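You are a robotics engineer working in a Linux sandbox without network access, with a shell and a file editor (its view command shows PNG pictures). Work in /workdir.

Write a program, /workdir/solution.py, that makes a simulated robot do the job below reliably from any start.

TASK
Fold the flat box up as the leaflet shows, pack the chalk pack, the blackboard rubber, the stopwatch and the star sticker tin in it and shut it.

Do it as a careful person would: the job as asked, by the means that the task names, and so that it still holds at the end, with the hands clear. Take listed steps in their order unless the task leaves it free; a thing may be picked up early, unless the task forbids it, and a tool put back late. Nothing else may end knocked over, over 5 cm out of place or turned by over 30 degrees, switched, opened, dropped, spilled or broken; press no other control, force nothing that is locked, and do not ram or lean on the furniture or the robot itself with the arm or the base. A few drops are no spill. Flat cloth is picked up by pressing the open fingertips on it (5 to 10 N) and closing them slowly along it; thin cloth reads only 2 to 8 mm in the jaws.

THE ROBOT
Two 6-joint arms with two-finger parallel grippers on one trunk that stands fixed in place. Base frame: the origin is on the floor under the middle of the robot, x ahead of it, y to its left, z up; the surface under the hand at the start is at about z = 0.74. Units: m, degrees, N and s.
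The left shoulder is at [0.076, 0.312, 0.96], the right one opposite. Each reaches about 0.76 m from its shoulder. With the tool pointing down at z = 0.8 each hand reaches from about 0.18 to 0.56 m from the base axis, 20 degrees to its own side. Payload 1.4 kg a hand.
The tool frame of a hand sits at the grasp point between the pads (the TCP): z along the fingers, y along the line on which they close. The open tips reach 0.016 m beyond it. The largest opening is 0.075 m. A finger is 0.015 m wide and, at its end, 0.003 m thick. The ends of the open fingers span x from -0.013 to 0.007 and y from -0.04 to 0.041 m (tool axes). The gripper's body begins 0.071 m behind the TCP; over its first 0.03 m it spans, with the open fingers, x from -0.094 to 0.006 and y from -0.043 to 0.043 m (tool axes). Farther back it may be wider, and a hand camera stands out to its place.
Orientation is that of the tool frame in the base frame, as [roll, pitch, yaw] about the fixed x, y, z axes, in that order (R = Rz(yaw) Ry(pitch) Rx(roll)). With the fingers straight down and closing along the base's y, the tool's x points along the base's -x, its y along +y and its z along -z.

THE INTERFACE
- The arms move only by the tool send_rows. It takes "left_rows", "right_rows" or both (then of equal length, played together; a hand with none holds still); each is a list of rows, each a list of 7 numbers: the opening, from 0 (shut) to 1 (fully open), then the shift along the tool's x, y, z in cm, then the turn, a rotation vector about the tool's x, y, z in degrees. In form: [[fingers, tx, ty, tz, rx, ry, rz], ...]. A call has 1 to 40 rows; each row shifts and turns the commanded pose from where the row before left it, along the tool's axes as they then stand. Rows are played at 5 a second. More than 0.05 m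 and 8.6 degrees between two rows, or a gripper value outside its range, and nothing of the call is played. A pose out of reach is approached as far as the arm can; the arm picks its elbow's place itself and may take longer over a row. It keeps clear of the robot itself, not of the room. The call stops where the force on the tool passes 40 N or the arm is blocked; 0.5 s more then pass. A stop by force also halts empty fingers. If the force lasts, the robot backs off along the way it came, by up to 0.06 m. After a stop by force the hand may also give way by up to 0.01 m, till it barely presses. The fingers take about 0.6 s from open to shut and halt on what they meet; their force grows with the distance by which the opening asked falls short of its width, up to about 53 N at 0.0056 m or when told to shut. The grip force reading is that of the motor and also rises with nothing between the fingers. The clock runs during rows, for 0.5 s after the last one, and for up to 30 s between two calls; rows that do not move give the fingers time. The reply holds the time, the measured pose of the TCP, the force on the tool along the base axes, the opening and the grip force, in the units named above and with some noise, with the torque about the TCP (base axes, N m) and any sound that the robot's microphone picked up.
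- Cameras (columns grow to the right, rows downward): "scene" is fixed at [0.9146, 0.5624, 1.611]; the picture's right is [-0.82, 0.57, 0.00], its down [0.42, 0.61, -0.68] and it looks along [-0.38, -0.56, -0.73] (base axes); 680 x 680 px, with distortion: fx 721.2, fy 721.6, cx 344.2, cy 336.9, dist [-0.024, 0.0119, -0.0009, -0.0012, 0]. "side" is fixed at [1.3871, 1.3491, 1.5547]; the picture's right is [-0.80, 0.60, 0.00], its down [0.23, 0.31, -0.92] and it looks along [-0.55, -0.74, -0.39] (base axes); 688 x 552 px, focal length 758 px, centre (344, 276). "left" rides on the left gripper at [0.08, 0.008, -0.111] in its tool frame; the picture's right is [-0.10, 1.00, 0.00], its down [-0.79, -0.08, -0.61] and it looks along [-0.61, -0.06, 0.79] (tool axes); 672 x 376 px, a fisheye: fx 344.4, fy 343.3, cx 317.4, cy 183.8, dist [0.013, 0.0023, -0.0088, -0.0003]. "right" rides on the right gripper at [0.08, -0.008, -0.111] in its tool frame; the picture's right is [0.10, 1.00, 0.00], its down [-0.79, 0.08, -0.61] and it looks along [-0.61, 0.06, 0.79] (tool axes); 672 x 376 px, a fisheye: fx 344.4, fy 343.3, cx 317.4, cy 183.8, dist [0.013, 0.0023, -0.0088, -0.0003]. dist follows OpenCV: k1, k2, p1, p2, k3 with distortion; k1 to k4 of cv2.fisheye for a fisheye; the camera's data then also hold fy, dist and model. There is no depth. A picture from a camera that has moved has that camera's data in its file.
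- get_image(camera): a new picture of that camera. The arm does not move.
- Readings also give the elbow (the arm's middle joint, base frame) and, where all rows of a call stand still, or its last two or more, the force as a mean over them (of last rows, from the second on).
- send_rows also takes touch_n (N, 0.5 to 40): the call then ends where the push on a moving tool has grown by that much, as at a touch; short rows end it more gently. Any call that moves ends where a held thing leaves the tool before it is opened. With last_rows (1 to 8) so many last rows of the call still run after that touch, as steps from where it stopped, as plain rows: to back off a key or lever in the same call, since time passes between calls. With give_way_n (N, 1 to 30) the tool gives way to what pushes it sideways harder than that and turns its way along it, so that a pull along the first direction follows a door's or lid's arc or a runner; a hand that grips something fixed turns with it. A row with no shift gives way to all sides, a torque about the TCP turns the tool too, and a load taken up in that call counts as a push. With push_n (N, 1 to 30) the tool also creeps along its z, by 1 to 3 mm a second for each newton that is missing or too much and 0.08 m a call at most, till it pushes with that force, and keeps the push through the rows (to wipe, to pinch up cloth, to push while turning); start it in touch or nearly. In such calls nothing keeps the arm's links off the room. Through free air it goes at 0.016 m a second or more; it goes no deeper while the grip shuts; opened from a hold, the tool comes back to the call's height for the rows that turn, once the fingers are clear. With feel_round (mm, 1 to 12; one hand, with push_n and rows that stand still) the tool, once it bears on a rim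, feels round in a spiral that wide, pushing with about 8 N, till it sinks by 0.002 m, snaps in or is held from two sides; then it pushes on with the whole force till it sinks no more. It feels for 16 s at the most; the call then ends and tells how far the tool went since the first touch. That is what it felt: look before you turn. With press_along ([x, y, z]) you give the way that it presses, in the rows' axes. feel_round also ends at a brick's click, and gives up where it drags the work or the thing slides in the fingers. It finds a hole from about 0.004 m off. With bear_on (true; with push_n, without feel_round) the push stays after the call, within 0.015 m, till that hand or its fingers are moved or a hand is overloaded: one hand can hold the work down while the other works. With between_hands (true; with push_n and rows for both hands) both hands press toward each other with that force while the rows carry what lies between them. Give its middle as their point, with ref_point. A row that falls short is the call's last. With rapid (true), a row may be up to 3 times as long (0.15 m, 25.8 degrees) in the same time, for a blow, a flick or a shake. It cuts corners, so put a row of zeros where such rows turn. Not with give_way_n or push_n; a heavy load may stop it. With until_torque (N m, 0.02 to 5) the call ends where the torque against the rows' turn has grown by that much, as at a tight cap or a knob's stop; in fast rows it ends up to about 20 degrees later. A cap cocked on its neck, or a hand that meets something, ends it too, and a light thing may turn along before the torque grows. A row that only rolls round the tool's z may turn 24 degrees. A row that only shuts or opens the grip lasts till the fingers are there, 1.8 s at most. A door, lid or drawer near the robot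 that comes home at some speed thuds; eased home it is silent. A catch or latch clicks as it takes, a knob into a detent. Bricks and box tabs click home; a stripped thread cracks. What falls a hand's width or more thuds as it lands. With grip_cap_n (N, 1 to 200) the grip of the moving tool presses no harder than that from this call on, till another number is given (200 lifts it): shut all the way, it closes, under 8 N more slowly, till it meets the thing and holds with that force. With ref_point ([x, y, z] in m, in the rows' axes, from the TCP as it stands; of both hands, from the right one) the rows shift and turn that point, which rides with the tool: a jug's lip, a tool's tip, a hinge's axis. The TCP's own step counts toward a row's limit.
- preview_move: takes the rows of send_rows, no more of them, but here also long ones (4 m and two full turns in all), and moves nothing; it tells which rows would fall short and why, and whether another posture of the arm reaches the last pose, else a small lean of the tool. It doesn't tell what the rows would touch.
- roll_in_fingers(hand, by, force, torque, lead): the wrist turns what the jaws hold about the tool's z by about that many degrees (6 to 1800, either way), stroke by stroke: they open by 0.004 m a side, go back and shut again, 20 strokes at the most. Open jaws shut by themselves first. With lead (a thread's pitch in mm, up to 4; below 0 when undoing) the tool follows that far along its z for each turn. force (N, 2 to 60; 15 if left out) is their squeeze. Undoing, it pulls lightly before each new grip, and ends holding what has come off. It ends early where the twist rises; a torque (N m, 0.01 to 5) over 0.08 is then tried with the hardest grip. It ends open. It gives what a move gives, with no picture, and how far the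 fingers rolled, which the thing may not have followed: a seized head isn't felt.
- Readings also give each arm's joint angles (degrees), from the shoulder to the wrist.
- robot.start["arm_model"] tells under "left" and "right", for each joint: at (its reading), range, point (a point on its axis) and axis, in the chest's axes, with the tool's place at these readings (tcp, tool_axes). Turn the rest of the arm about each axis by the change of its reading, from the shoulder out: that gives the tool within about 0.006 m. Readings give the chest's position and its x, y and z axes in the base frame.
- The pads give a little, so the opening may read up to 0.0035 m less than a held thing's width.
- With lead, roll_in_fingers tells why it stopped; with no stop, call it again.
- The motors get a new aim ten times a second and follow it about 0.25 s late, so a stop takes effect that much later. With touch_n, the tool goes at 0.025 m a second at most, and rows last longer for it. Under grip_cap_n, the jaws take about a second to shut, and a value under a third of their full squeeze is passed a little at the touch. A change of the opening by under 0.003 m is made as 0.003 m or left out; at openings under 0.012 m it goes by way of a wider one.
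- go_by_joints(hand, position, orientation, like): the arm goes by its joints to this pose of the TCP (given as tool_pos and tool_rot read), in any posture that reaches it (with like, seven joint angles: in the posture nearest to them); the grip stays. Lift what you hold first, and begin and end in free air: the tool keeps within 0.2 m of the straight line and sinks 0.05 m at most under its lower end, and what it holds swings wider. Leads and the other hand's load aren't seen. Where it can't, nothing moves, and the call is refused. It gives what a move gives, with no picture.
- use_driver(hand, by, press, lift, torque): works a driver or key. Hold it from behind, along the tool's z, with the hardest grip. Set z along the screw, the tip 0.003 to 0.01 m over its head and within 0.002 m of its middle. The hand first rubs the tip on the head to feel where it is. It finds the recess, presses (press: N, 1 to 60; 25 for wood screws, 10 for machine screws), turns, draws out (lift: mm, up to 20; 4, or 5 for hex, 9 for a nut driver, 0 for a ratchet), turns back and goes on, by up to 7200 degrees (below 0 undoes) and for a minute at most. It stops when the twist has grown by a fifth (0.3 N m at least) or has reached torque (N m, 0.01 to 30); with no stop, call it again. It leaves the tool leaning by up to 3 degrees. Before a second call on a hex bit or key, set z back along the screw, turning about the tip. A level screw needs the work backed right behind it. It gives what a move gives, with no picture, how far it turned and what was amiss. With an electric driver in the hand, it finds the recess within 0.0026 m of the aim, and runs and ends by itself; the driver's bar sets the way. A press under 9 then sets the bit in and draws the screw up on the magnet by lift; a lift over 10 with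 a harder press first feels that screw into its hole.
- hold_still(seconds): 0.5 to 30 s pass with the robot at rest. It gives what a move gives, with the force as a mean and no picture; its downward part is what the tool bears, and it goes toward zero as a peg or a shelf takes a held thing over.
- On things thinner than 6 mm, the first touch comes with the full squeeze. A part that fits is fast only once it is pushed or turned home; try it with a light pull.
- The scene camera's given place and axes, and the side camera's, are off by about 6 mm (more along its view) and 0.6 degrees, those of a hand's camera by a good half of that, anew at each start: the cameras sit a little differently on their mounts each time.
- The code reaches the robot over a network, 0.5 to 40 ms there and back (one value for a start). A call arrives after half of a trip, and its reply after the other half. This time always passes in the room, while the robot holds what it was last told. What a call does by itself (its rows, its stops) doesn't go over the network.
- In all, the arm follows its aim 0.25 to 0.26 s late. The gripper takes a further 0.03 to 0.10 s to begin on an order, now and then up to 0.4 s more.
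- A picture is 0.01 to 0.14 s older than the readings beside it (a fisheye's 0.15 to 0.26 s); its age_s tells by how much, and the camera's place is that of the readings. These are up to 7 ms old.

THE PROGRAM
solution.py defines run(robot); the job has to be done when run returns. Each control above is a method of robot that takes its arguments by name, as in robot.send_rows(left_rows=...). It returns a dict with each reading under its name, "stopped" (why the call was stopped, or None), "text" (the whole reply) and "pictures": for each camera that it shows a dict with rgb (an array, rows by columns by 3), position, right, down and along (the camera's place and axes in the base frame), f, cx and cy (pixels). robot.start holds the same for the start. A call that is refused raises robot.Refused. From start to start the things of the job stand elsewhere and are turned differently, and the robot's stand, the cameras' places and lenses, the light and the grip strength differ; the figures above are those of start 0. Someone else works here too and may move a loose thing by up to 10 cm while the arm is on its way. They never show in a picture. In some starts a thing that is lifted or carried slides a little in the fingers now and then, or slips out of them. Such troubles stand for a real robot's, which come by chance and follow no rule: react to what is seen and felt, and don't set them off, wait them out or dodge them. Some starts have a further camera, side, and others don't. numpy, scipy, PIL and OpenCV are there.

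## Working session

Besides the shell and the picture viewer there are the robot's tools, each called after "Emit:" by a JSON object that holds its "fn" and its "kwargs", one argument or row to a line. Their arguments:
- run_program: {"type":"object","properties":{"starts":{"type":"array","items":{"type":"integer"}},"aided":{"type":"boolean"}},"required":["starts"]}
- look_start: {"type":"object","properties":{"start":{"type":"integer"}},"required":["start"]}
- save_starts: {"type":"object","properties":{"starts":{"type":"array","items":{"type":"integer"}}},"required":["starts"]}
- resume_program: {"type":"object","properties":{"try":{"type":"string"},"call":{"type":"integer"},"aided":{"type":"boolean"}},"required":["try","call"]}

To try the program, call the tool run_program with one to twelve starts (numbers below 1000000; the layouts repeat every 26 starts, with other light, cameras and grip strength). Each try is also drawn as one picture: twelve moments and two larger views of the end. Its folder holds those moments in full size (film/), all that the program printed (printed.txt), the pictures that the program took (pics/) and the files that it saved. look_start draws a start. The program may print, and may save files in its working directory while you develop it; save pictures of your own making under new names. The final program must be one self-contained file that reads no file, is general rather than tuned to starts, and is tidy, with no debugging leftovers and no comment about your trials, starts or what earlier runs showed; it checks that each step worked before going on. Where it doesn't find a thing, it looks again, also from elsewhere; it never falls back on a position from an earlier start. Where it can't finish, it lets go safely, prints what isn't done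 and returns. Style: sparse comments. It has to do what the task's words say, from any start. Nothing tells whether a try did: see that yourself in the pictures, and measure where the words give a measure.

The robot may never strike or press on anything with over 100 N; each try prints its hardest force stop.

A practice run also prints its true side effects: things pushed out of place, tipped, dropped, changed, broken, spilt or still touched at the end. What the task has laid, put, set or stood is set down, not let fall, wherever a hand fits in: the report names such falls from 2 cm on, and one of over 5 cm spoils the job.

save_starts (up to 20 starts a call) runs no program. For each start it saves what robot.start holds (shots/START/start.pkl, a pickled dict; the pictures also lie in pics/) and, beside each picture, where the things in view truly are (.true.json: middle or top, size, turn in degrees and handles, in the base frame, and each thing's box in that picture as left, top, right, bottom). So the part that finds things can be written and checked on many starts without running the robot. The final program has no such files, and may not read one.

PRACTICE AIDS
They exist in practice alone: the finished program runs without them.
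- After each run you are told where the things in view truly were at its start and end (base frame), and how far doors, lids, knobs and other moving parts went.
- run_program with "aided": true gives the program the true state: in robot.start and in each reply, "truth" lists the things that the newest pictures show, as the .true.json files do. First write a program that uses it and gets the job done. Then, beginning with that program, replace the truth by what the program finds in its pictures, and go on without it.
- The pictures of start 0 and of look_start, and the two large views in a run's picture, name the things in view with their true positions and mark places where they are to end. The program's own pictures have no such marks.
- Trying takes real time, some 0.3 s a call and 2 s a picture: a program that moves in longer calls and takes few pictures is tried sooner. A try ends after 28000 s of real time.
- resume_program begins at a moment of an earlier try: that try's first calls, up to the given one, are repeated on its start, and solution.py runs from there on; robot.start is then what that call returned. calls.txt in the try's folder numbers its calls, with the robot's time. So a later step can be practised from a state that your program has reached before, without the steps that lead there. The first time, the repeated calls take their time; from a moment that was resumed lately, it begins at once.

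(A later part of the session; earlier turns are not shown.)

Emit:
{"fn": "run_program", "kwargs": {
  "starts": [157,158,159,160,161,177,178,200]
}}

```text
start 157: the program ran to its end; ended at 1686 s after 1251 calls; force stops 0; side effects: none; picture: runs/122_start157/film.png
truly, at the start (base frame, m): flat box middle [0.276, -0.241, 0.741], turned -153.0 degrees; chalk pack middle [0.653, -0.048, 0.754], turned -158.0 degrees; flat box inside top [0.277, -0.242, 0.743], turned -153.0 degrees; blackboard rubber middle [0.621, 0.04, 0.754], turned -165.0 degrees; stopwatch middle [0.547, -0.086, 0.753], turned -151.0 degrees; star sticker tin middle [0.517, 0.004, 0.753], turned -176.0 degrees; flat box left side middle [0.389, -0.185, 0.741], turned to 0.0 degrees (shut 90.0, open 0.0); flat box left back ear middle [0.438, -0.284, 0.741], turned to 0.0 degrees (shut 90.0, open 0.0); flat box back wall middle [0.326, -0.341, 0.741], turned to -0.0 degrees (shut 90.0, open 0.0); flat box left front ear middle [0.338, -0.084, 0.741], turned to -0.0 degrees (shut 90.0, open 0.0); flat box front wall middle [0.226, -0.141, 0.741], turned to -0.0 degrees (shut 90.0, open 0.0); flat box wall top middle [0.214, -0.116, 0.741], turned to -0.0 degrees (shut 90.0, open 0.0); flat box left lid wing middle [0.478, -0.386, 0.741], turned to 0.0 degrees (shut 90.0, open 0.0); flat box lid middle [0.373, -0.435, 0.741], turned to 0.0 degrees (shut 90.0, open 0.0); flat box right side middle [0.163, -0.297, 0.741], turned to 0.0 degrees (shut 90.0, open 0.0); flat box right back ear middle [0.213, -0.396, 0.741], turned to 0.0 degrees (shut 90.0, open 0.0)
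truly, at the end (base frame, m): flat box middle [0.318, -0.09, 0.741], turned -117.0 degrees; chalk pack middle [0.31, -0.039, 0.753], turned 64.0 degrees; flat box inside top [0.319, -0.091, 0.743], turned -117.0 degrees; blackboard rubber middle [0.371, -0.065, 0.753], turned 63.0 degrees; stopwatch middle [0.268, -0.122, 0.752], turned 98.0 degrees; star sticker tin middle [0.325, -0.15, 0.752], turned 5.0 degrees; flat box right back ear middle [0.358, -0.194, 0.766], turned to 90.0 degrees (shut 90.0, open 0.0); flat box right side middle [0.272, -0.18, 0.766], turned to 90.2 degrees (shut 90.0, open 0.0); flat box right lid wing middle [0.275, -0.178, 0.768], turned to 87.9 degrees (shut 90.0, open 0.0); leaflet middle [0.643, -0.544, 0.873], turned -132.0 degrees; flat box back wall middle [0.395, -0.129, 0.766], turned to 90.3 degrees (shut 90.0, open 0.0); flat box lid middle [0.322, -0.092, 0.787], turned to 92.1 degrees (shut 90.0, open 0.0); flat box right front ear middle [0.211, -0.117, 0.766], turned to 89.6 degrees (shut 90.0, open 0.0); flat box wall top middle [0.243, -0.052, 0.791], turned to 82.1 degrees (shut 90.0, open 0.0); flat box left back ear middle [0.425, -0.062, 0.766], turned to 90.1 degrees (shut 90.0, open 0.0); flat box lid flap middle [0.253, -0.057, 0.764], turned to 97.5 degrees (shut 90.0, open 0.0)
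truly, parts that move: flat box left side turns from 90 (shut) to 0 (open) degrees: 0 at the start, 0 to 160.2 on the way, 90.1 at the end; flat box left back ear turns from 90 (shut) to 0 (open) degrees: 0 at the start, -76.7 to 151.9 on the way, 90.1 at the end; flat box back wall turns from 90 (shut) to 0 (open) degrees: -0 at the start, -4.3 to 90.5 on the way, 90.3 at the end; flat box left front ear turns from 90 (shut) to 0 (open) degrees: -0 at the start, -76.7 to 139.6 on the way, 89.6 at the end; flat box front wall turns from 90 (shut) to 0 (open) degrees: -0 at the start, -2 to 90.6 on the way, 89.5 at the end; flat box wall top turns from 90 (shut) to 0 (open) degrees: -0 at the start, -0.1 to 98.5 on the way, 82.1 at the end; flat box left lid wing turns from 90 (shut) to 0 (open) degrees: 0 at the start, -0.3 to 117.6 on the way, 87.9 at the end; flat box lid turns from 90 (shut) to 0 (open) degrees: 0 at the start, -1 to 92.1 on the way, 92.1 at the end
The box is folded, packed and shut.

start 158: the program ran to its end; ended at 1459 s after 1051 calls; force stops 0; side effects: none; picture: runs/122_start158/film.png
truly, at the start (base frame, m): flat box middle [0.298, -0.132, 0.741], turned -124.0 degrees; chalk pack middle [0.564, 0.034, 0.754], turned 93.0 degrees; flat box inside top [0.299, -0.133, 0.743], turned -124.0 degrees; blackboard rubber middle [0.657, 0.036, 0.754], turned 86.0 degrees; stopwatch middle [0.563, 0.147, 0.753], turned 100.0 degrees; star sticker tin middle [0.658, 0.146, 0.753], turned 75.0 degrees; flat box back wall middle [0.39, -0.194, 0.741], turned to -0.0 degrees (shut 90.0, open 0.0); flat box right back ear middle [0.319, -0.298, 0.741], turned to 0.0 degrees (shut 90.0, open 0.0); flat box left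 back ear middle [0.46, -0.089, 0.741], turned to 0.0 degrees (shut 90.0, open 0.0); flat box right side middle [0.228, -0.236, 0.741], turned to 0.0 degrees (shut 90.0, open 0.0); flat box left side middle [0.369, -0.027, 0.741], turned to 0.0 degrees (shut 90.0, open 0.0); flat box lid middle [0.478, -0.253, 0.741], turned to 0.0 degrees (shut 90.0, open 0.0); flat box left front ear middle [0.275, 0.036, 0.741], turned to -0.0 degrees (shut 90.0, open 0.0); flat box front wall middle [0.206, -0.069, 0.741], turned to -0.0 degrees (shut 90.0, open 0.0); flat box right lid wing middle [0.416, -0.351, 0.741], turned to 0.0 degrees (shut 90.0, open 0.0); flat box left lid wing middle [0.546, -0.159, 0.741], turned to 0.0 degrees (shut 90.0, open 0.0)
truly, at the end (base frame, m): flat box middle [0.333, -0.095, 0.741], turned -118.0 degrees; chalk pack middle [0.326, -0.045, 0.753], turned -118.0 degrees; flat box inside top [0.334, -0.096, 0.743], turned -118.0 degrees; blackboard rubber middle [0.382, -0.079, 0.753], turned 62.0 degrees; stopwatch middle [0.281, -0.125, 0.752], turned 48.0 degrees; star sticker tin middle [0.34, -0.157, 0.752], turned 61.0 degrees; flat box right back ear middle [0.37, -0.2, 0.766], turned to 90.1 degrees (shut 90.0, open 0.0); flat box right side middle [0.284, -0.184, 0.766], turned to 90.0 degrees (shut 90.0, open 0.0); flat box right lid wing middle [0.288, -0.182, 0.768], turned to 87.9 degrees (shut 90.0, open 0.0); flat box back wall middle [0.409, -0.136, 0.766], turned to 90.4 degrees (shut 90.0, open 0.0); flat box lid middle [0.337, -0.097, 0.787], turned to 92.1 degrees (shut 90.0, open 0.0); flat box right front ear middle [0.225, -0.119, 0.766], turned to 89.6 degrees (shut 90.0, open 0.0); flat box wall top middle [0.259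, -0.055, 0.791], turned to 82.8 degrees (shut 90.0, open 0.0); flat box lid flap middle [0.269, -0.06, 0.764], turned to 98.0 degrees (shut 90.0, open 0.0); flat box left back ear middle [0.441, -0.07, 0.766], turned to 90.4 degrees (shut 90.0, open 0.0); flat box inner wall middle [0.262, -0.057, 0.767], turned to 96.3 degrees (shut 90.0, open 0.0)
truly, parts that move: flat box back wall turns from 90 (shut) to 0 (open) degrees: -0 at the start, -0.4 to 90.5 on the way, 90.4 at the end; flat box right back ear turns from 90 (shut) to 0 (open) degrees: 0 at the start, -62.4 to 152.3 on the way, 90.1 at the end; flat box left back ear turns from 90 (shut) to 0 (open) degrees: 0 at the start, -76.9 to 153.1 on the way, 90.4 at the end; flat box right side turns from 90 (shut) to 0 (open) degrees: 0 at the start, 0 to 155.8 on the way, 90 at the end; flat box left side turns from 90 (shut) to 0 (open) degrees: 0 at the start, 0 to 160.3 on the way, 90 at the end; flat box lid turns from 90 (shut) to 0 (open) degrees: 0 at the start, -1 to 92.1 on the way, 92.1 at the end; flat box left front ear turns from 90 (shut) to 0 (open) degrees: -0 at the start, -76.9 to 139.6 on the way, 89.6 at the end; flat box front wall turns from 90 (shut) to 0 (open) degrees: -0 at the start, -1.5 to 90.6 on the way, 89.5 at the end
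The box is folded, packed and shut.

start 159: the program ran to its end; ended at 1488 s after 1087 calls; force stops 0; side effects: none; picture: runs/122_start159/film.png
truly, at the start (base frame, m): flat box middle [0.368, -0.131, 0.741], turned -113.0 degrees; chalk pack middle [0.575, 0.106, 0.754], turned 129.0 degrees; flat box inside top [0.369, -0.131, 0.743], turned -113.0 degrees; blackboard rubber middle [0.649, 0.162, 0.754], turned 122.0 degrees; stopwatch middle [0.508, 0.197, 0.753], turned 136.0 degrees; star sticker tin middle [0.586, 0.252, 0.753], turned 111.0 degrees; flat box front wall middle [0.265, -0.087, 0.741], turned to -0.0 degrees (shut 90.0, open 0.0); flat box wall top middle [0.24, -0.076, 0.741], turned to -0.0 degrees (shut 90.0, open 0.0); flat box inner wall middle [0.215, -0.065, 0.741], turned to -0.0 degrees (shut 90.0, open 0.0); flat box right front ear middle [0.215, -0.202, 0.741], turned to -0.0 degrees (shut 90.0, open 0.0); flat box left front ear middle [0.314, 0.029, 0.741], turned to -0.0 degrees (shut 90.0, open 0.0); flat box right side middle [0.318, -0.247, 0.741], turned to 0.0 degrees (shut 90.0, open 0.0); flat box left side middle [0.417, -0.015, 0.741], turned to 0.0 degrees (shut 90.0, open 0.0); flat box back wall middle [0.47, -0.175, 0.741], turned to -0.0 degrees (shut 90.0, open 0.0); flat box right back ear middle [0.42, -0.29, 0.741], turned to 0.0 degrees (shut 90.0, open 0.0); flat box left back ear middle [0.519, -0.059, 0.741], turned to 0.0 degrees (shut 90.0, open 0.0)
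truly, at the end (base frame, m): flat box middle [0.334, -0.099, 0.741], turned -118.0 degrees; chalk pack middle [0.326, -0.048, 0.753], turned 63.0 degrees; flat box inside top [0.336, -0.1, 0.743], turned -118.0 degrees; blackboard rubber middle [0.376, -0.092, 0.753], turned 61.0 degrees; stopwatch middle [0.283, -0.124, 0.752], turned 51.0 degrees; star sticker tin middle [0.341, -0.156, 0.752], turned 46.0 degrees; flat box right back ear middle [0.373, -0.204, 0.766], turned to 90.0 degrees (shut 90.0, open 0.0); flat box right side middle [0.287, -0.189, 0.766], turned to 90.2 degrees (shut 90.0, open 0.0); flat box right lid wing middle [0.29, -0.186, 0.768], turned to 87.9 degrees (shut 90.0, open 0.0); flat box back wall middle [0.411, -0.14, 0.766], turned to 90.4 degrees (shut 90.0, open 0.0); flat box lid middle [0.339, -0.101, 0.787], turned to 92.1 degrees (shut 90.0, open 0.0); leaflet middle [0.684, -0.482, 0.873], turned -130.0 degrees; flat box right front ear middle [0.227, -0.124, 0.766], turned to 89.6 degrees (shut 90.0, open 0.0); desk things tray middle [0.581, 0.175, 0.746], turned 124.0 degrees; flat box wall top middle [0.261, -0.06, 0.791], turned to 82.5 degrees (shut 90.0, open 0.0); flat box lid flap middle [0.27, -0.065, 0.764], turned to 97.6 degrees (shut 90.0, open 0.0)
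truly, parts that move: flat box front wall turns from 90 (shut) to 0 (open) degrees: -0 at the start, -1.7 to 90.6 on the way, 89.5 at the end; flat box wall top turns from 90 (shut) to 0 (open) degrees: -0 at the start, -0.1 to 98.4 on the way, 82.5 at the end; flat box inner wall turns from 90 (shut) to 0 (open) degrees: -0 at the start, -0 to 110.4 on the way, 96.6 at the end; flat box right front ear turns from 90 (shut) to 0 (open) degrees: -0 at the start, -37.4 to 139.1 on the way, 89.6 at the end; flat box left front ear turns from 90 (shut) to 0 (open) degrees: -0 at the start, -76.8 to 139.2 on the way, 89.6 at the end; flat box right side turns from 90 (shut) to 0 (open) degrees: 0 at the start, 0 to 148.8 on the way, 90.2 at the end; flat box left side turns from 90 (shut) to 0 (open) degrees: 0 at the start, 0 to 160.3 on the way, 90 at the end; flat box back wall turns from 90 (shut) to 0 (open) degrees: -0 at the start, -0 to 90.5 on the way, 90.4 at the end
The box is folded, packed and shut.

start 160: the program ran to its end; ended at 1506 s after 1079 calls; force stops 1, the hardest at 40 N; side effects: none; picture: runs/122_start160/film.png
truly, at the start (base frame, m): flat box middle [0.355, -0.053, 0.741], turned -115.0 degrees; chalk pack middle [0.675, 0.255, 0.754], turned -88.0 degrees; flat box inside top [0.356, -0.054, 0.743], turned -115.0 degrees; blackboard rubber middle [0.582, 0.256, 0.754], turned -95.0 degrees; stopwatch middle [0.673, 0.142, 0.753], turned -81.0 degrees; star sticker tin middle [0.578, 0.146, 0.753], turned -106.0 degrees; flat box front wall middle [0.254, -0.006, 0.741], turned to -0.0 degrees (shut 90.0, open 0.0); flat box wall top middle [0.229, 0.005, 0.741], turned to -0.0 degrees (shut 90.0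, open 0.0); flat box inner wall middle [0.204, 0.017, 0.741], turned to -0.0 degrees (shut 90.0, open 0.0); flat box left front ear middle [0.306, 0.108, 0.741], turned to -0.0 degrees (shut 90.0, open 0.0); flat box right front ear middle [0.2, -0.12, 0.741], turned to -0.0 degrees (shut 90.0, open 0.0); flat box right side middle [0.302, -0.168, 0.741], turned to 0.0 degrees (shut 90.0, open 0.0); flat box left side middle [0.408, 0.061, 0.741], turned to 0.0 degrees (shut 90.0, open 0.0); flat box back wall middle [0.456, -0.1, 0.741], turned to -0.0 degrees (shut 90.0, open 0.0); flat box right back ear middle [0.402, -0.214, 0.741], turned to 0.0 degrees (shut 90.0, open 0.0); flat box left back ear middle [0.508, 0.014, 0.741], turned to 0.0 degrees (shut 90.0, open 0.0)
truly, at the end (base frame, m): flat box middle [0.331, -0.091, 0.741], turned -117.0 degrees; chalk pack middle [0.325, -0.036, 0.753], turned 64.0 degrees; flat box inside top [0.333, -0.092, 0.743], turned -117.0 degrees; blackboard rubber middle [0.38, -0.067, 0.753], turned 64.0 degrees; stopwatch middle [0.287, -0.122, 0.752], turned -107.0 degrees; star sticker tin middle [0.34, -0.146, 0.752], turned 149.0 degrees; flat box right back ear middle [0.372, -0.194, 0.766], turned to 90.5 degrees (shut 90.0, open 0.0); flat box right side middle [0.286, -0.182, 0.766], turned to 90.0 degrees (shut 90.0, open 0.0); flat box right lid wing middle [0.29, -0.179, 0.768], turned to 87.9 degrees (shut 90.0, open 0.0); flat box back wall middle [0.409, -0.13, 0.766], turned to 90.4 degrees (shut 90.0, open 0.0); flat box lid middle [0.336, -0.093, 0.787], turned to 92.1 degrees (shut 90.0, open 0.0); flat box right front ear middle [0.224, -0.118, 0.766], turned to 89.6 degrees (shut 90.0, open 0.0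); flat box wall top middle [0.257, -0.053, 0.791], turned to 82.3 degrees (shut 90.0, open 0.0); leaflet middle [0.742, -0.427, 0.873], turned -121.0 degrees; flat box lid flap middle [0.267, -0.058, 0.764], turned to 99.3 degrees (shut 90.0, open 0.0); flat box left back ear middle [0.439, -0.062, 0.766], turned to 90.3 degrees (shut 90.0, open 0.0)
truly, parts that move: flat box front wall turns from 90 (shut) to 0 (open) degrees: -0 at the start, -1.5 to 90.5 on the way, 89.5 at the end; flat box wall top turns from 90 (shut) to 0 (open) degrees: -0 at the start, -0.1 to 98.4 on the way, 82.3 at the end; flat box inner wall turns from 90 (shut) to 0 (open) degrees: -0 at the start, -0 to 112.1 on the way, 96.8 at the end; flat box left front ear turns from 90 (shut) to 0 (open) degrees: -0 at the start, -77 to 138.4 on the way, 89.6 at the end; flat box right front ear turns from 90 (shut) to 0 (open) degrees: -0 at the start, -56.7 to 139.9 on the way, 89.6 at the end; flat box right side turns from 90 (shut) to 0 (open) degrees: 0 at the start, 0 to 154.1 on the way, 90 at the end; flat box left side turns from 90 (shut) to 0 (open) degrees: 0 at the start, 0 to 160.3 on the way, 90 at the end; flat box back wall turns from 90 (shut) to 0 (open) degrees: -0 at the start, -4.3 to 90.5 on the way, 90.4 at the end
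The box is folded, packed and shut.

start 161: the program ran to its end; ended at 1493 s after 1093 calls; force stops 0; side effects: none; picture: runs/122_start161/film.png
truly, at the start (base frame, m): flat box middle [0.289, -0.128, 0.741], turned -140.0 degrees; chalk pack middle [0.524, 0.028, 0.754], turned 48.0 degrees; flat box inside top [0.29, -0.13, 0.743], turned -140.0 degrees; blackboard rubber middle [0.591, -0.037, 0.754], turned 41.0 degrees; stopwatch middle [0.603, 0.108, 0.753], turned 55.0 degrees; star sticker tin middle [0.669, 0.04, 0.753], turned 30.0 degrees; flat box left front ear middle [0.314, 0.039, 0.741], turned to -0.0 degrees (shut 90.0, open 0.0); flat box back wall middle [0.36, -0.214, 0.741], turned to -0.0 degrees (shut 90.0, open 0.0); flat box right side middle [0.192, -0.209, 0.741], turned to 0.0 degrees (shut 90.0, open 0.0); flat box right back ear middle [0.263, -0.294, 0.741], turned to 0.0 degrees (shut 90.0, open 0.0); flat box inner wall middle [0.183, 0.0, 0.741], turned to -0.0 degrees (shut 90.0, open 0.0); flat box front wall middle [0.218, -0.043, 0.741], turned to -0.0 degrees (shut 90.0, open 0.0); flat box wall top middle [0.2, -0.021, 0.741], turned to -0.0 degrees (shut 90.0, open 0.0); flat box left side middle [0.386, -0.048, 0.741], turned to 0.0 degrees (shut 90.0, open 0.0); flat box right front ear middle [0.12, -0.122, 0.741], turned to -0.0 degrees (shut 90.0, open 0.0); flat box left back ear middle [0.457, -0.133, 0.741], turned to 0.0 degrees (shut 90.0, open 0.0)
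truly, at the end (base frame, m): flat box middle [0.354, -0.105, 0.741], turned -118.0 degrees; chalk pack middle [0.345, -0.059, 0.753], turned -118.0 degrees; flat box inside top [0.355, -0.106, 0.743], turned -118.0 degrees; blackboard rubber middle [0.405, -0.083, 0.753], turned 62.0 degrees; stopwatch middle [0.301, -0.134, 0.752], turned 73.0 degrees; star sticker tin middle [0.36, -0.163, 0.752], turned -49.0 degrees; flat box right back ear middle [0.393, -0.21, 0.766], turned to 90.0 degrees (shut 90.0, open 0.0); flat box right side middle [0.306, -0.195, 0.766], turned to 90.1 degrees (shut 90.0, open 0.0); flat box right lid wing middle [0.31, -0.193, 0.768], turned to 87.9 degrees (shut 90.0, open 0.0); flat box back wall middle [0.43, -0.146, 0.766], turned to 90.4 degrees (shut 90.0, open 0.0); flat box lid middle [0.358, -0.108, 0.787], turned to 92.1 degrees (shut 90.0, open 0.0); flat box right front ear middle [0.246, -0.13, 0.766], turned to 89.6 degrees (shut 90.0, open 0.0); flat box wall top middle [0.28, -0.066, 0.791], turned to 81.8 degrees (shut 90.0, open 0.0); flat box lid flap middle [0.289, -0.071, 0.764], turned to 97.4 degrees (shut 90.0, open 0.0); flat box inner wall middle [0.283, -0.068, 0.767], turned to 97.3 degrees (shut 90.0, open 0.0); flat box left back ear middle [0.462, -0.079, 0.766], turned to 90.4 degrees (shut 90.0, open 0.0)
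truly, parts that move: flat box left front ear turns from 90 (shut) to 0 (open) degrees: -0 at the start, -76.2 to 139.5 on the way, 89.6 at the end; flat box back wall turns from 90 (shut) to 0 (open) degrees: -0 at the start, -0 to 90.5 on the way, 90.4 at the end; flat box right side turns from 90 (shut) to 0 (open) degrees: 0 at the start, 0 to 148.3 on the way, 90.1 at the end; flat box right back ear turns from 90 (shut) to 0 (open) degrees: 0 at the start, -34.9 to 151.8 on the way, 90 at the end; flat box inner wall turns from 90 (shut) to 0 (open) degrees: -0 at the start, -0 to 110.6 on the way, 97.3 at the end; flat box front wall turns from 90 (shut) to 0 (open) degrees: -0 at the start, -2.2 to 90.6 on the way, 89.5 at the end; flat box wall top turns from 90 (shut) to 0 (open) degrees: -0 at the start, -0.2 to 98.5 on the way, 81.8 at the end; flat box left side turns from 90 (shut) to 0 (open) degrees: 0 at the start, 0 to 160.1 on the way, 90.3 at the end
The box is folded, packed and shut.

start 177: the program ran to its end; ended at 1489 s after 1077 calls; force stops 0; side effects: none; picture: runs/122_start177/film.png
truly, at the start (base frame, m): flat box middle [0.382, -0.114, 0.741], turned -128.0 degrees; chalk pack middle [0.654, 0.284, 0.754], turned -44.0 degrees; flat box inside top [0.383, -0.115, 0.743], turned -128.0 degrees; blackboard rubber middle [0.587, 0.219, 0.754], turned -51.0 degrees; stopwatch middle [0.732, 0.202, 0.753], turned -37.0 degrees; star sticker tin middle [0.661, 0.138, 0.753], turned -62.0 degrees; flat box front wall middle [0.294, -0.046, 0.741], turned to -0.0 degrees (shut 90.0, open 0.0); flat box wall top middle [0.272, -0.029, 0.741], turned to -0.0 degrees (shut 90.0, open 0.0); flat box inner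 wall middle [0.25, -0.013, 0.741], turned to -0.0 degrees (shut 90.0, open 0.0); flat box right front ear middle [0.216, -0.145, 0.741], turned to -0.0 degrees (shut 90.0, open 0.0); flat box right side middle [0.305, -0.214, 0.741], turned to 0.0 degrees (shut 90.0, open 0.0); flat box left front ear middle [0.37, 0.054, 0.741], turned to -0.0 degrees (shut 90.0, open 0.0); flat box left side middle [0.459, -0.014, 0.741], turned to 0.0 degrees (shut 90.0, open 0.0); flat box back wall middle [0.47, -0.182, 0.741], turned to -0.0 degrees (shut 90.0, open 0.0); flat box right back ear middle [0.393, -0.282, 0.741], turned to 0.0 degrees (shut 90.0, open 0.0); flat box left back ear middle [0.547, -0.082, 0.741], turned to 0.0 degrees (shut 90.0, open 0.0)
truly, at the end (base frame, m): flat box middle [0.353, -0.102, 0.741], turned -119.0 degrees; chalk pack middle [0.347, -0.053, 0.753], turned -118.0 degrees; flat box inside top [0.355, -0.103, 0.743], turned -119.0 degrees; blackboard rubber middle [0.403, -0.086, 0.753], turned 61.0 degrees; stopwatch middle [0.309, -0.134, 0.752], turned -104.0 degrees; star sticker tin middle [0.361, -0.162, 0.752], turned -113.0 degrees; flat box right back ear middle [0.391, -0.207, 0.766], turned to 90.2 degrees (shut 90.0, open 0.0); flat box right side middle [0.305, -0.191, 0.766], turned to 90.0 degrees (shut 90.0, open 0.0); flat box right lid wing middle [0.309, -0.189, 0.768], turned to 87.9 degrees (shut 90.0, open 0.0); flat box back wall middle [0.429, -0.143, 0.766], turned to 90.4 degrees (shut 90.0, open 0.0); flat box lid middle [0.357, -0.104, 0.787], turned to 92.2 degrees (shut 90.0, open 0.0); flat box right front ear middle [0.246, -0.125, 0.766], turned to 89.6 degrees (shut 90.0, open 0.0); flat box wall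 top middle [0.28, -0.062, 0.791], turned to 82.3 degrees (shut 90.0, open 0.0); flat box lid flap middle [0.291, -0.068, 0.763], turned to 102.0 degrees (shut 90.0, open 0.0); flat box inner wall middle [0.283, -0.064, 0.767], turned to 96.8 degrees (shut 90.0, open 0.0); flat box left back ear middle [0.462, -0.077, 0.766], turned to 90.0 degrees (shut 90.0, open 0.0)
truly, parts that move: flat box front wall turns from 90 (shut) to 0 (open) degrees: -0 at the start, -2.6 to 90.6 on the way, 89.5 at the end; flat box wall top turns from 90 (shut) to 0 (open) degrees: -0 at the start, -0.1 to 98.5 on the way, 82.3 at the end; flat box inner wall turns from 90 (shut) to 0 (open) degrees: -0 at the start, -0 to 110.4 on the way, 96.8 at the end; flat box right front ear turns from 90 (shut) to 0 (open) degrees: -0 at the start, -37.3 to 139.7 on the way, 89.6 at the end; flat box right side turns from 90 (shut) to 0 (open) degrees: 0 at the start, 0 to 148.8 on the way, 90 at the end; flat box left front ear turns from 90 (shut) to 0 (open) degrees: -0 at the start, -75.5 to 139.4 on the way, 89.6 at the end; flat box left side turns from 90 (shut) to 0 (open) degrees: 0 at the start, 0 to 159.8 on the way, 90.3 at the end; flat box back wall turns from 90 (shut) to 0 (open) degrees: -0 at the start, -0 to 90.5 on the way, 90.4 at the end
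The box is folded, packed and shut.

start 178: the program ran to its end; ended at 1633 s after 1204 calls; force stops 0; side effects: none; picture: runs/122_start178/film.png
truly, at the start (base frame, m): flat box middle [0.338, -0.171, 0.741], turned -71.0 degrees; chalk pack middle [0.414, 0.233, 0.754], turned -53.0 degrees; flat box inside top [0.339, -0.171, 0.743], turned -71.0 degrees; blackboard rubber middle [0.338, 0.179, 0.754], turned -60.0 degrees; stopwatch middle [0.478, 0.14, 0.753], turned -46.0 degrees; star sticker tin middle [0.399, 0.087, 0.753], turned -71.0 degrees; desk things tray middle [0.404, 0.163, 0.746], turned -56.0 degrees; flat box left front ear middle [0.19, -0.09, 0.741], turned to -0.0 degrees (shut 90.0, open 0.0); flat box left side middle [0.296, -0.052, 0.741], turned to 0.0 degrees (shut 90.0, open 0.0); flat box left back ear middle [0.4, -0.016, 0.741], turned to 0.0 degrees (shut 90.0, open 0.0); flat box front wall middle [0.233, -0.208, 0.741], turned to -0.0 degrees (shut 90.0, open 0.0); flat box wall top middle [0.206, -0.218, 0.741], turned to -0.0 degrees (shut 90.0, open 0.0); flat box inner wall middle [0.181, -0.227, 0.741], turned to -0.0 degrees (shut 90.0, open 0.0); flat box left lid wing middle [0.507, 0.012, 0.741], turned to 0.0 degrees (shut 90.0, open 0.0); flat box back wall middle [0.442, -0.134, 0.741], turned to -0.0 degrees (shut 90.0, open 0.0); flat box right front ear middle [0.274, -0.328, 0.741], turned to -0.0 degrees (shut 90.0, open 0.0)
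truly, at the end (base frame, m): flat box middle [0.34, -0.108, 0.741], turned -115.0 degrees; chalk pack middle [0.328, -0.062, 0.753], turned -114.0 degrees; flat box inside top [0.342, -0.109, 0.743], turned -115.0 degrees; blackboard rubber middle [0.384, -0.091, 0.753], turned -115.0 degrees; stopwatch middle [0.29, -0.141, 0.752], turned 75.0 degrees; star sticker tin middle [0.348, -0.17, 0.752], turned -115.0 degrees; flat box right back ear middle [0.384, -0.211, 0.766], turned to 90.1 degrees (shut 90.0, open 0.0); flat box right side middle [0.297, -0.2, 0.766], turned to 89.7 degrees (shut 90.0, open 0.0); flat box right lid wing middle [0.301, -0.198, 0.768], turned to 87.9 degrees (shut 90.0, open 0.0); flat box back wall middle [0.418, -0.145, 0.766], turned to 90.4 degrees (shut 90.0, open 0.0); desk things tray middle [0.408, 0.167, 0.746], turned -56.0 degrees; flat box lid middle [0.344, -0.11, 0.787], turned to 92.1 degrees (shut 90.0, open 0.0); flat box right front ear middle [0.234, -0.138, 0.766], turned to 89.6 degrees (shut 90.0, open 0.0); flat box wall top middle [0.265, -0.073, 0.791], turned to 80.7 degrees (shut 90.0, open 0.0); flat box lid flap middle [0.275, -0.077, 0.764], turned to 99.1 degrees (shut 90.0, open 0.0); flat box inner wall middle [0.268, -0.074, 0.768], turned to 98.3 degrees (shut 90.0, open 0.0)
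truly, parts that move: flat box left front ear turns from 90 (shut) to 0 (open) degrees: -0 at the start, -76.5 to 140.4 on the way, 89.6 at the end; flat box left side turns from 90 (shut) to 0 (open) degrees: 0 at the start, 0 to 160.2 on the way, 90 at the end; flat box left back ear turns from 90 (shut) to 0 (open) degrees: 0 at the start, -76.5 to 152.3 on the way, 90.1 at the end; flat box front wall turns from 90 (shut) to 0 (open) degrees: -0 at the start, -2.1 to 90.6 on the way, 89.5 at the end; flat box wall top turns from 90 (shut) to 0 (open) degrees: -0 at the start, -0.1 to 98.5 on the way, 80.7 at the end; flat box inner wall turns from 90 (shut) to 0 (open) degrees: -0 at the start, -0 to 110.3 on the way, 98.3 at the end; flat box left lid wing turns from 90 (shut) to 0 (open) degrees: 0 at the start, -0.2 to 119 on the way, 87.9 at the end; flat box back wall turns from 90 (shut) to 0 (open) degrees: -0 at the start, -2.2 to 90.5 on the way, 90.4 at the end
The box is folded, packed and shut.

start 200: the program ran to its end; ended at 1683 s after 1239 calls; force stops 1, the hardest at 40 N; side effects: none; picture: runs/122_start200/film.png
truly, at the start (base frame, m): flat box middle [0.328, 0.156, 0.741], turned -100.0 degrees; chalk pack middle [0.406, 0.564, 0.754], turned 15.0 degrees; flat box inside top [0.33, 0.156, 0.743], turned -100.0 degrees; blackboard rubber middle [0.427, 0.473, 0.754], turned 8.0 degrees; stopwatch middle [0.517, 0.587, 0.753], turned 22.0 degrees; star sticker tin middle [0.535, 0.494, 0.753], turned -3.0 degrees; flat box right side middle [0.306, 0.032, 0.741], turned to 0.0 degrees (shut 90.0, open 0.0); flat box right front ear middle [0.195, 0.052, 0.741], turned to -0.0 degrees (shut 90.0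, open 0.0); flat box right back ear middle [0.415, 0.013, 0.741], turned to 0.0 degrees (shut 90.0, open 0.0); flat box front wall middle [0.219, 0.176, 0.741], turned to -0.0 degrees (shut 90.0, open 0.0); flat box wall top middle [0.191, 0.181, 0.741], turned to -0.0 degrees (shut 90.0, open 0.0); flat box inner wall middle [0.165, 0.186, 0.741], turned to -0.0 degrees (shut 90.0, open 0.0); flat box back wall middle [0.438, 0.137, 0.741], turned to -0.0 degrees (shut 90.0, open 0.0); flat box right lid wing middle [0.525, 0.003, 0.741], turned to 0.0 degrees (shut 90.0, open 0.0); flat box left side middle [0.351, 0.281, 0.741], turned to 0.0 degrees (shut 90.0, open 0.0); flat box left front ear middle [0.24, 0.3, 0.741], turned to -0.0 degrees (shut 90.0, open 0.0)
truly, at the end (base frame, m): flat box middle [0.343, -0.086, 0.741], turned -127.0 degrees; chalk pack middle [0.341, -0.04, 0.753], turned 53.0 degrees; flat box inside top [0.344, -0.087, 0.743], turned -127.0 degrees; blackboard rubber middle [0.397, -0.074, 0.753], turned -127.0 degrees; stopwatch middle [0.293, -0.113, 0.752], turned -139.0 degrees; star sticker tin middle [0.342, -0.147, 0.752], turned -62.0 degrees; flat box right back ear middle [0.364, -0.196, 0.766], turned to 90.0 degrees (shut 90.0, open 0.0); desk things tray middle [0.467, 0.527, 0.746], turned 12.0 degrees; flat box right lid wing middle [0.286, -0.166, 0.768], turned to 87.9 degrees (shut 90.0, open 0.0); flat box right side middle [0.281, -0.167, 0.766], turned to 90.1 degrees (shut 90.0, open 0.0); flat box back wall middle [0.412, -0.139, 0.766], turned to 90.4 degrees (shut 90.0, open 0.0); flat box lid middle [0.346, -0.089, 0.787], turned to 92.0 degrees (shut 90.0, open 0.0); flat box left back ear middle [0.453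, -0.078, 0.766], turned to 90.0 degrees (shut 90.0, open 0.0); flat box wall top middle [0.276, -0.036, 0.791], turned to 82.5 degrees (shut 90.0, open 0.0); flat box lid flap middle [0.284, -0.042, 0.764], turned to 96.7 degrees (shut 90.0, open 0.0); flat box inner wall middle [0.279, -0.038, 0.767], turned to 96.6 degrees (shut 90.0, open 0.0)
truly, parts that move: flat box right side turns from 90 (shut) to 0 (open) degrees: 0 at the start, 0 to 152.9 on the way, 90.1 at the end; flat box right front ear turns from 90 (shut) to 0 (open) degrees: -0 at the start, -52.7 to 140 on the way, 89.6 at the end; flat box right back ear turns from 90 (shut) to 0 (open) degrees: 0 at the start, -52.7 to 152.3 on the way, 90 at the end; flat box front wall turns from 90 (shut) to 0 (open) degrees: -0 at the start, -2.6 to 90.6 on the way, 89.5 at the end; flat box wall top turns from 90 (shut) to 0 (open) degrees: -0 at the start, -0.1 to 98.4 on the way, 82.5 at the end; flat box inner wall turns from 90 (shut) to 0 (open) degrees: -0 at the start, -0.1 to 99.7 on the way, 96.6 at the end; flat box back wall turns from 90 (shut) to 0 (open) degrees: -0 at the start, -2.1 to 90.5 on the way, 90.4 at the end; flat box right lid wing turns from 90 (shut) to 0 (open) degrees: 0 at the start, -0.1 to 117.7 on the way, 87.9 at the end
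The box is folded, packed and shut.
```

```bash
cd /workdir && cat ends.py | head -30; python ends.py 122; ls v | head -50
```

```text
import sys,glob,cv2,numpy as np
ims=[]
for r in sorted(glob.glob(f'/workdir/runs/{sys.argv[1]}_*')):
    im=cv2.imread(r+'/film.png');a=im[200:600,1020:1220]; b=im[200:600,700:900]
    t=np.hstack([b[:200] if 0 else im[400:600,380:580],im[400:600,1020:1220]]).copy();cv2.putText(t,r.split('start')[1],(5,190),0,.6,(0,255,255),2);ims.append(t)
while len(ims)%3: ims.append(0*ims[0])
cv2.imwrite('/workdir/v/ends.png',np.vstack([np.hstack(ims[i:i+3]) for i in range(0,len(ims),3)]))
a.png
a.txt
ang0.pkl
ang1.pkl
b.png
b.txt
cal_112_start134.pkl
cal_114_start148.pkl
cal_115_start151.pkl
cal_115_start152.pkl
cal_115_start174.pkl
ends.png
guard.pkl
l0.txt
l1.txt
lay0.pkl
lay1.pkl
lay10.pkl
lay11.pkl
lay12.pkl
lay13.pkl
lay14.pkl
lay15.pkl
lay16.pkl
lay17.pkl
lay18.pkl
lay19.pkl
lay2.pkl
lay20.pkl
lay21.pkl
lay22.pkl
lay23.pkl
lay24.pkl
lay25.pkl
lay3.pkl
lay4.pkl
lay5.pkl
lay6.pkl
lay7.pkl
lay8.pkl
lay9.pkl
mock_a.txt
mos.npy
poses.pkl
rp0_151.txt
rp0_152.txt
rp0_174.txt
rp6.txt
rp7.txt
sheet0.png
```

View /workdir/v/ends.png

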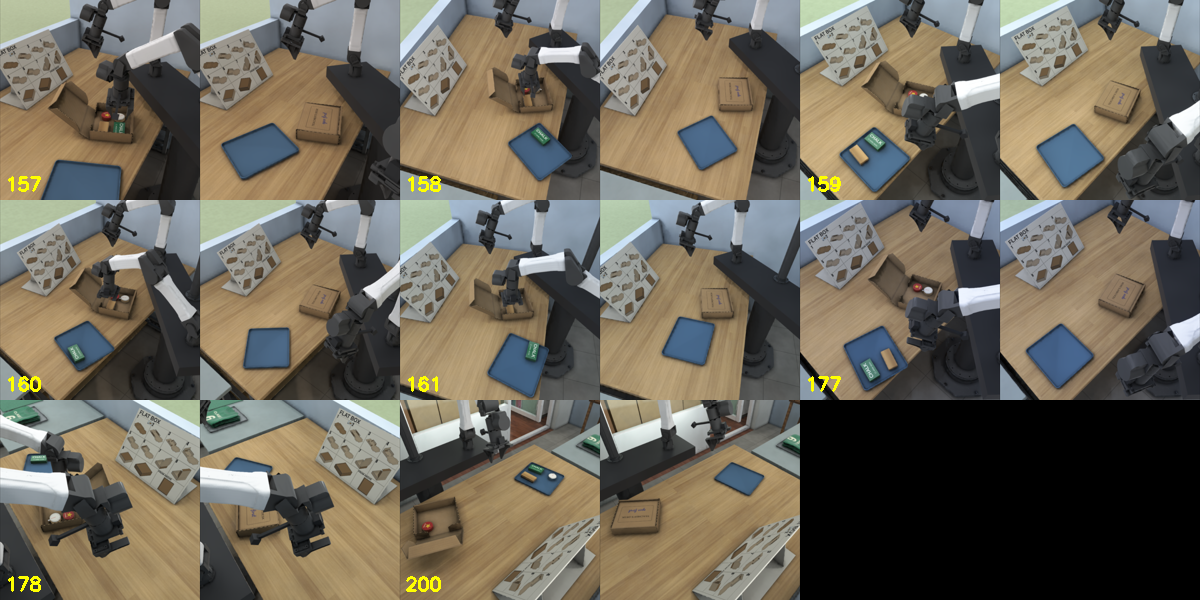

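```bash
cd /workdir && grep -n -i "force\|stopp" runs/122_start160/calls.txt | head; grep -n -i "force\|stopp" runs/122_start200/calls.txt | head; head -5 runs/122_start160/calls.txt; cat runs/122_start160/printed.txt; cat core.py
```

```text
1 0.2 s preview_move
2 2.6 s send_rows
3 2.6 s preview_move
4 4.7 s send_rows
5 4.8 s get_image
The box is folded, packed and shut.
import copy
import heapq
import re
from collections import Counter
from contextlib import suppress
from itertools import islice, product

import numpy as np
import cv2
from scipy import ndimage
from scipy.optimize import least_squares
from scipy.spatial.transform import Rotation

X, Y, Z = np.eye(3)
MM = 0.001


def turn(axis, degrees):
    return spin(np.asarray(axis, float) * np.radians(degrees))


def spin(v):
    return cv2.Rodrigues(np.asarray(v, float))[0]


def unspin(R):
    return Rotation.from_matrix(R).as_rotvec()


def unit(v):
    return v / np.linalg.norm(v, axis=-1, keepdims=True)


def heading(degrees):
    return np.array([np.cos(np.radians(degrees)), np.sin(np.radians(degrees)), 0])


def wrap(degrees, period=360):
    return (degrees + period / 2) % period - period / 2


def attitude(camera, lean=0, toward=0):
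    """Fingers down, camera side at one azimuth, then the wrist leaning toward another."""
    upright = np.column_stack([heading(camera), heading(camera - 90), -Z])
    return turn(heading(toward + 90), lean) @ upright


# ---------------------------------------------------------------- arm model

LOW = np.radians([-148, -88, 2, -88, 2, -118])
HIGH = np.radians([173, 118, 175, 88, 178, 118])
UPPER, FORE, CRANK = 0.264, np.hypot(0.245, 0.06), np.arctan2(0.06, 0.245)
STRAIGHTEST = np.radians(31)  # a straighter elbow makes the arm unsteady and its force reading wild
WRIST = np.array([0.044, 0, 0.1663])
STIFFNESS = np.array([80, 80, 80, 20, 12, 12.0])
BACKLASH = np.radians([0.2, 0.7, 0.5, 0.3, 0.35, 0.35])
TIP = np.array([0, 0, 0.0145])
SPAN = 0.075


def forward(side, q):
    """TCP, tool axes, and a point on and the axis of each joint; side is 1 for the left arm."""
    q = np.moveaxis(q, -1, 0)[..., None]
    out = X * np.cos(q[0]) - side * Y * np.sin(q[0])
    across = Y * np.cos(q[0]) + side * X * np.sin(q[0])

    def link(pitch):
        return out * np.cos(pitch) - Z * np.sin(pitch)

    base = 0 * out + [0.06, 0.3 * side, 0.96]
    shoulder = base + 0.02 * out
    elbow = shoulder + UPPER * link(q[1] - np.pi / 2)
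    knuckle = elbow + FORE * link(q[1] + q[2] - np.pi / 2 - CRANK)
    pitch = q[1] + q[2] + q[3] - np.pi / 2
    ahead, under = link(pitch), link(pitch + np.pi / 2)
    wrist = knuckle + 0.074 * ahead
    z = ahead * np.sin(q[4]) - side * across * np.cos(q[4])
    y = across * np.sin(q[4]) + side * ahead * np.cos(q[4])
    c, s = np.cos(q[5]), -side * np.sin(q[5])
    R = np.stack([c * under + s * y, c * y - s * under, z], -1)
    points = np.stack([base, shoulder, elbow, knuckle, wrist, wrist], -2)
    axes = np.stack([0 * out - side * Z, across, across, across, -side * under, -side * z], -2)
    return wrist + R @ WRIST, R, points, axes


def inverse(side, p, R):
    """Joint angles and the margin in degrees to the nearest limit, for any stack of poses."""
    d = p - R @ WRIST - [0.06, 0.3 * side, 0.96]
    azimuth = np.arctan2(d[..., 1], d[..., 0])
    out = np.stack([np.cos(azimuth), np.sin(azimuth), 0 * azimuth], -1)
    across = np.stack([-out[..., 1], out[..., 0], 0 * azimuth], -1)
    x, z = R[..., 0], R[..., 2]
    pitch = np.arctan2(-z[..., 2], (z * out).sum(-1))
    r = np.hypot(d[..., 0], d[..., 1]) - 0.02 - 0.074 * np.cos(pitch)
    h = d[..., 2] + 0.074 * np.sin(pitch)
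    cosine = (r * r + h * h - UPPER ** 2 - FORE ** 2) / (2 * UPPER * FORE)
    bend = np.arccos(np.clip(cosine, -1, 1))
    lift = np.arctan2(r, h) - np.arctan2(FORE * np.sin(bend), UPPER + FORE * np.cos(bend))
    under = -out * np.sin(pitch)[..., None] - Z * np.cos(pitch)[..., None]
    roll = np.arctan2((np.cross(z, under) * x).sum(-1), (under * x).sum(-1))
    q = np.stack([-side * azimuth, lift, bend + CRANK, pitch + np.pi / 2 - lift - bend - CRANK,
                  np.arccos(np.clip(-side * (z * across).sum(-1), -1, 1)), -side * roll], -1)
    margin = np.degrees(np.minimum(q - LOW, HIGH - q).min(-1))
    stretch = np.where(cosine < 1, np.degrees(bend) - 20, -20 - 200 * (cosine - 1))
    return q, np.minimum(margin, stretch)


def push_torques(side, q, point, force):
    _, _, points, axes = forward(side, q)
    return (np.cross(point[..., None, :] - points, force[..., None, :]) * axes).sum(-1)


def weight_torques(side, q):
    p, R, points, axes = forward(side, q)
    centres = np.concatenate([(points[..., 1:5, :] + points[..., 2:, :]) / 2, (p + R @ [-0.04, 0, -0.09])[..., None, :]], -2)
    levers = (np.cross(centres[..., None, :, :] - points[..., None, :], -Z) * axes[..., None, :]).sum(-1)
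    return np.triu(levers, -1) @ (9.81 * np.array([1.3, 1.0, 0.45, 0.4, 0.8]))


class GiveUp(Exception):
    pass


    """A step was cut short, or things were not as it took them to be."""


class Short(Again):
    """The robot would not go all the way."""


class Aim:
    """Where the tool's point `at` is to be, with the opening and the force to push with."""

    def __init__(self, p, R, width=0.0, force=(0, 0, 0), at=TIP):
        self.p, self.R, self.width = np.array(p, float), R, width
        self.force, self.at = np.array(force, float), np.array(at, float)

    @property
    def tcp(self):
        return self.p - self.R @ self.at

    def but(self, by=(0, 0, 0), **changes):
        fields = dict(vars(self), **changes)
        return Aim(**dict(fields, p=fields['p'] + np.asarray(by)))

    def toward(self, goal, step, degrees):
        start = self.tcp + self.R @ goal.at
        w = unspin(self.R.T @ goal.R)
        n = int(np.ceil(max(np.linalg.norm(goal.p - start) / step, np.degrees(np.linalg.norm(w)) / degrees,
                            np.linalg.norm(goal.force - self.force) / 6, 0.5)))
        return [Aim(start + (goal.p - start) * t, self.R @ spin(w * t), self.width + (goal.width - self.width) * t,
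                    self.force + (goal.force - self.force) * t, goal.at) for t in np.arange(1, n + 1) / n]


def camera_pose(picture):
    return np.array(picture['position']), np.column_stack([picture[k] for k in ('right', 'down', 'along')])


class Arm:
    def __init__(self, bot, name):
        self.bot, self.name = bot, name
        self.side = 1 if name == 'left' else -1
        self.busy, self.load = False, np.zeros((0, 3))  # the load's outline in the tool's axes
        self.wall = -0.49  # how far to the right the arm may go; more once the table is seen to go on there
        self.errors = np.zeros(18)  # joint offsets, the camera's shift and turn, the joints' sag per N m
        self.adopt(self.width)
        picture = bot.reply.get('pictures', {}).get(name)
        if picture:
            (p, R), (position, axes) = self.read_pose(), camera_pose(picture)
            self.mount = R.T @ (position - p), R.T @ axes

    def read(self, key):
        return np.array(self.bot.reply[f'{self.name}_{key}'])

    @property
    def width(self):
        return float(self.read('grip_width'))

    def read_pose(self):
        return self.read('tool_pos'), Rotation.from_euler('xyz', self.read('tool_rot'), degrees=True).as_matrix()

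    def joints(self):
        return inverse(self.side, *self.read_pose())[0]

    def offsets(self, q):
        return self.errors[:6] + self.errors[12:] * weight_torques(self.side, q)

    def pose(self):
        q = self.joints()
        return forward(self.side, q + self.offsets(q))[:2]

    def joints_of(self, camera):
        R = camera[1] @ self.mount[1].T
        return inverse(self.side, camera[0] - R @ self.mount[0], R)[0]

    def mounted(self, errors):
        return self.mount[0] + errors[6:9], spin(errors[9:12]) @ self.mount[1]

    def camera(self, q, errors):
        p, R = forward(self.side, q + errors[:6] + errors[12:] * weight_torques(self.side, q))[:2]
        position, axes = self.mounted(errors)
        return p + R @ position, R @ axes

    def tip(self, at=TIP):
        p, R = self.pose()
        return p + R @ at

    def adopt(self, width):
        """Take the measured pose as the commanded one, as the robot does after a stop."""
        self.q, self.slack, self.bias = self.joints(), np.zeros(6), np.zeros(6)
        self.command = self.read_pose()
        self.aim = Aim(self.tip(), self.pose()[1], width)

    def motor_joints(self, q):
        return q - self.offsets(q - self.errors[:6])

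    def command_for(self, aim):
        true = inverse(self.side, aim.tcp, aim.R)[0]
        q = self.motor_joints(true)
        self.slack = np.clip(self.slack + (q - self.q) / np.radians(0.25), -1, 1)
        self.q, self.aim = q, aim
        torques = push_torques(self.side, true, aim.p, aim.force)
        q = q + self.slack * BACKLASH + self.bias + torques / STIFFNESS
        q += max(STRAIGHTEST - q[2], 0) * np.array([0, -0.49, 1, -0.51, 0, 0])
        return forward(self.side, q + np.clip(np.clip(q, LOW + 0.025, HIGH - 0.025) - q, -0.2, 0.2))[:2]

    def trace(self, aims, step, degrees):
        path = [self.aim]
        for aim in aims:
            path += path[-1].toward(aim, step, degrees)
        return path[1:]

    def move(self, *aims, **options):
        self.bot.move({self: aims}, **options)

    def insist(self, most):
        """Lean against whatever holds the soft joints back, by up to `most` N."""
        cap = most * np.array([0.5, 0.5, 0.4, 0.25, 0.18, 0.06]) / STIFFNESS
        self.bias = np.clip(self.bias + 0.7 * (self.q - self.joints()), -cap, cap)

    def follow(self, *aims, stride=2, most=8, **options):
        for i in range(0, len(aims), stride):
            self.move(*aims[i:i + stride], **options)
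            self.insist(most)

    def settle(self, within=0.005):
        """Nudge a free hand to its aim; friction stops it short."""
        for _ in range(2):
            if np.linalg.norm(self.tip(self.aim.at) - self.aim.p) > within and not self.aim.force.any():
                self.insist(5)
                self.move(self.aim)
        self.relax()

    def relax(self):
        self.bias = np.zeros(6)


class Bot:
    def __init__(self, robot):
        self.robot, self.reply, self.clicks = robot, robot.start, 0
        self.left, self.right = Arm(self, 'left'), Arm(self, 'right')

    def call(self, control, **arguments):
        reply = getattr(self.robot, control)(**arguments)
        self.clicks += ' '.join(re.findall('heard.*', reply['text'])).count('click')
        if 'left_tool_pos' in reply:
            self.reply = reply
        return reply

    def wait(self, seconds):
        while seconds >= 0.5:
            self.call('hold_still', seconds=float(min(seconds, 30)))
            seconds -= 30

    def rows(self, paths):
        """Per row, each arm's numbers and the state that they leave it in."""
        rows = []
        for i in range(max(map(len, paths.values()))):
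            goals = {arm: arm.command_for(path[min(i, len(path) - 1)]) for arm, path in paths.items()}
            steps = {arm: (p - arm.command[0], unspin(arm.command[1].T @ R)) for arm, (p, R) in goals.items()}
            n = int(np.ceil(max(max(np.linalg.norm(d) / 0.048, np.linalg.norm(w) / 0.145, 1) for d, w in steps.values())))
            for _ in range(n):
                rows.append({})
                for arm, (d, w) in steps.items():
                    p, R = arm.command
                    grip = float(np.clip(arm.aim.width / SPAN, 0, 1))
                    arm.command = p + d / n, R @ spin(w / n)
                    rows[-1][arm] = [grip, *(100 * R.T @ d / n).tolist(), *np.degrees(w / n).tolist()], dict(vars(arm))
        return rows

    def move(self, aims, step=0.02, degrees=6, persist=0, **options):
        """Play the paths together, as far as they are in reach; `persist` times, go on after a stop."""
        def named(rows):
            return {f'{arm.name}_rows': [row[arm][0] for row in rows] for arm in aims}

        played = {arm: (None, dict(vars(arm))) for arm in aims}
        rows = self.rows({arm: arm.trace(path, step, degrees) for arm, path in aims.items()})
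        for i in range(0, len(rows), 40):
            part = rows[i:i + 40]
            text = self.call('preview_move', **named(part))['text']
            short = [int(n) for n in re.findall(r'fall short\D*(\d+)', text)]
            part = part[:max(min(short) - 1, 0)] if short else part
            if part:
                played = part[-1]
                stopped = self.call('send_rows', **named(part), **options)['stopped']
                if stopped:
                    goals = {arm: [arm.aim] for arm in (self.left, self.right) if arm.busy or arm in aims}
                    for arm in self.left, self.right:
                        arm.adopt((played[arm][1]['aim'] if arm in aims else arm.aim).width)
                    if persist:
                        return self.move(goals, step, degrees, persist - 1, **options)
                    raise Again(stopped)
            if short:
                for arm in aims:
                    vars(arm).update(played[arm][1])
                raise Short(text)
```

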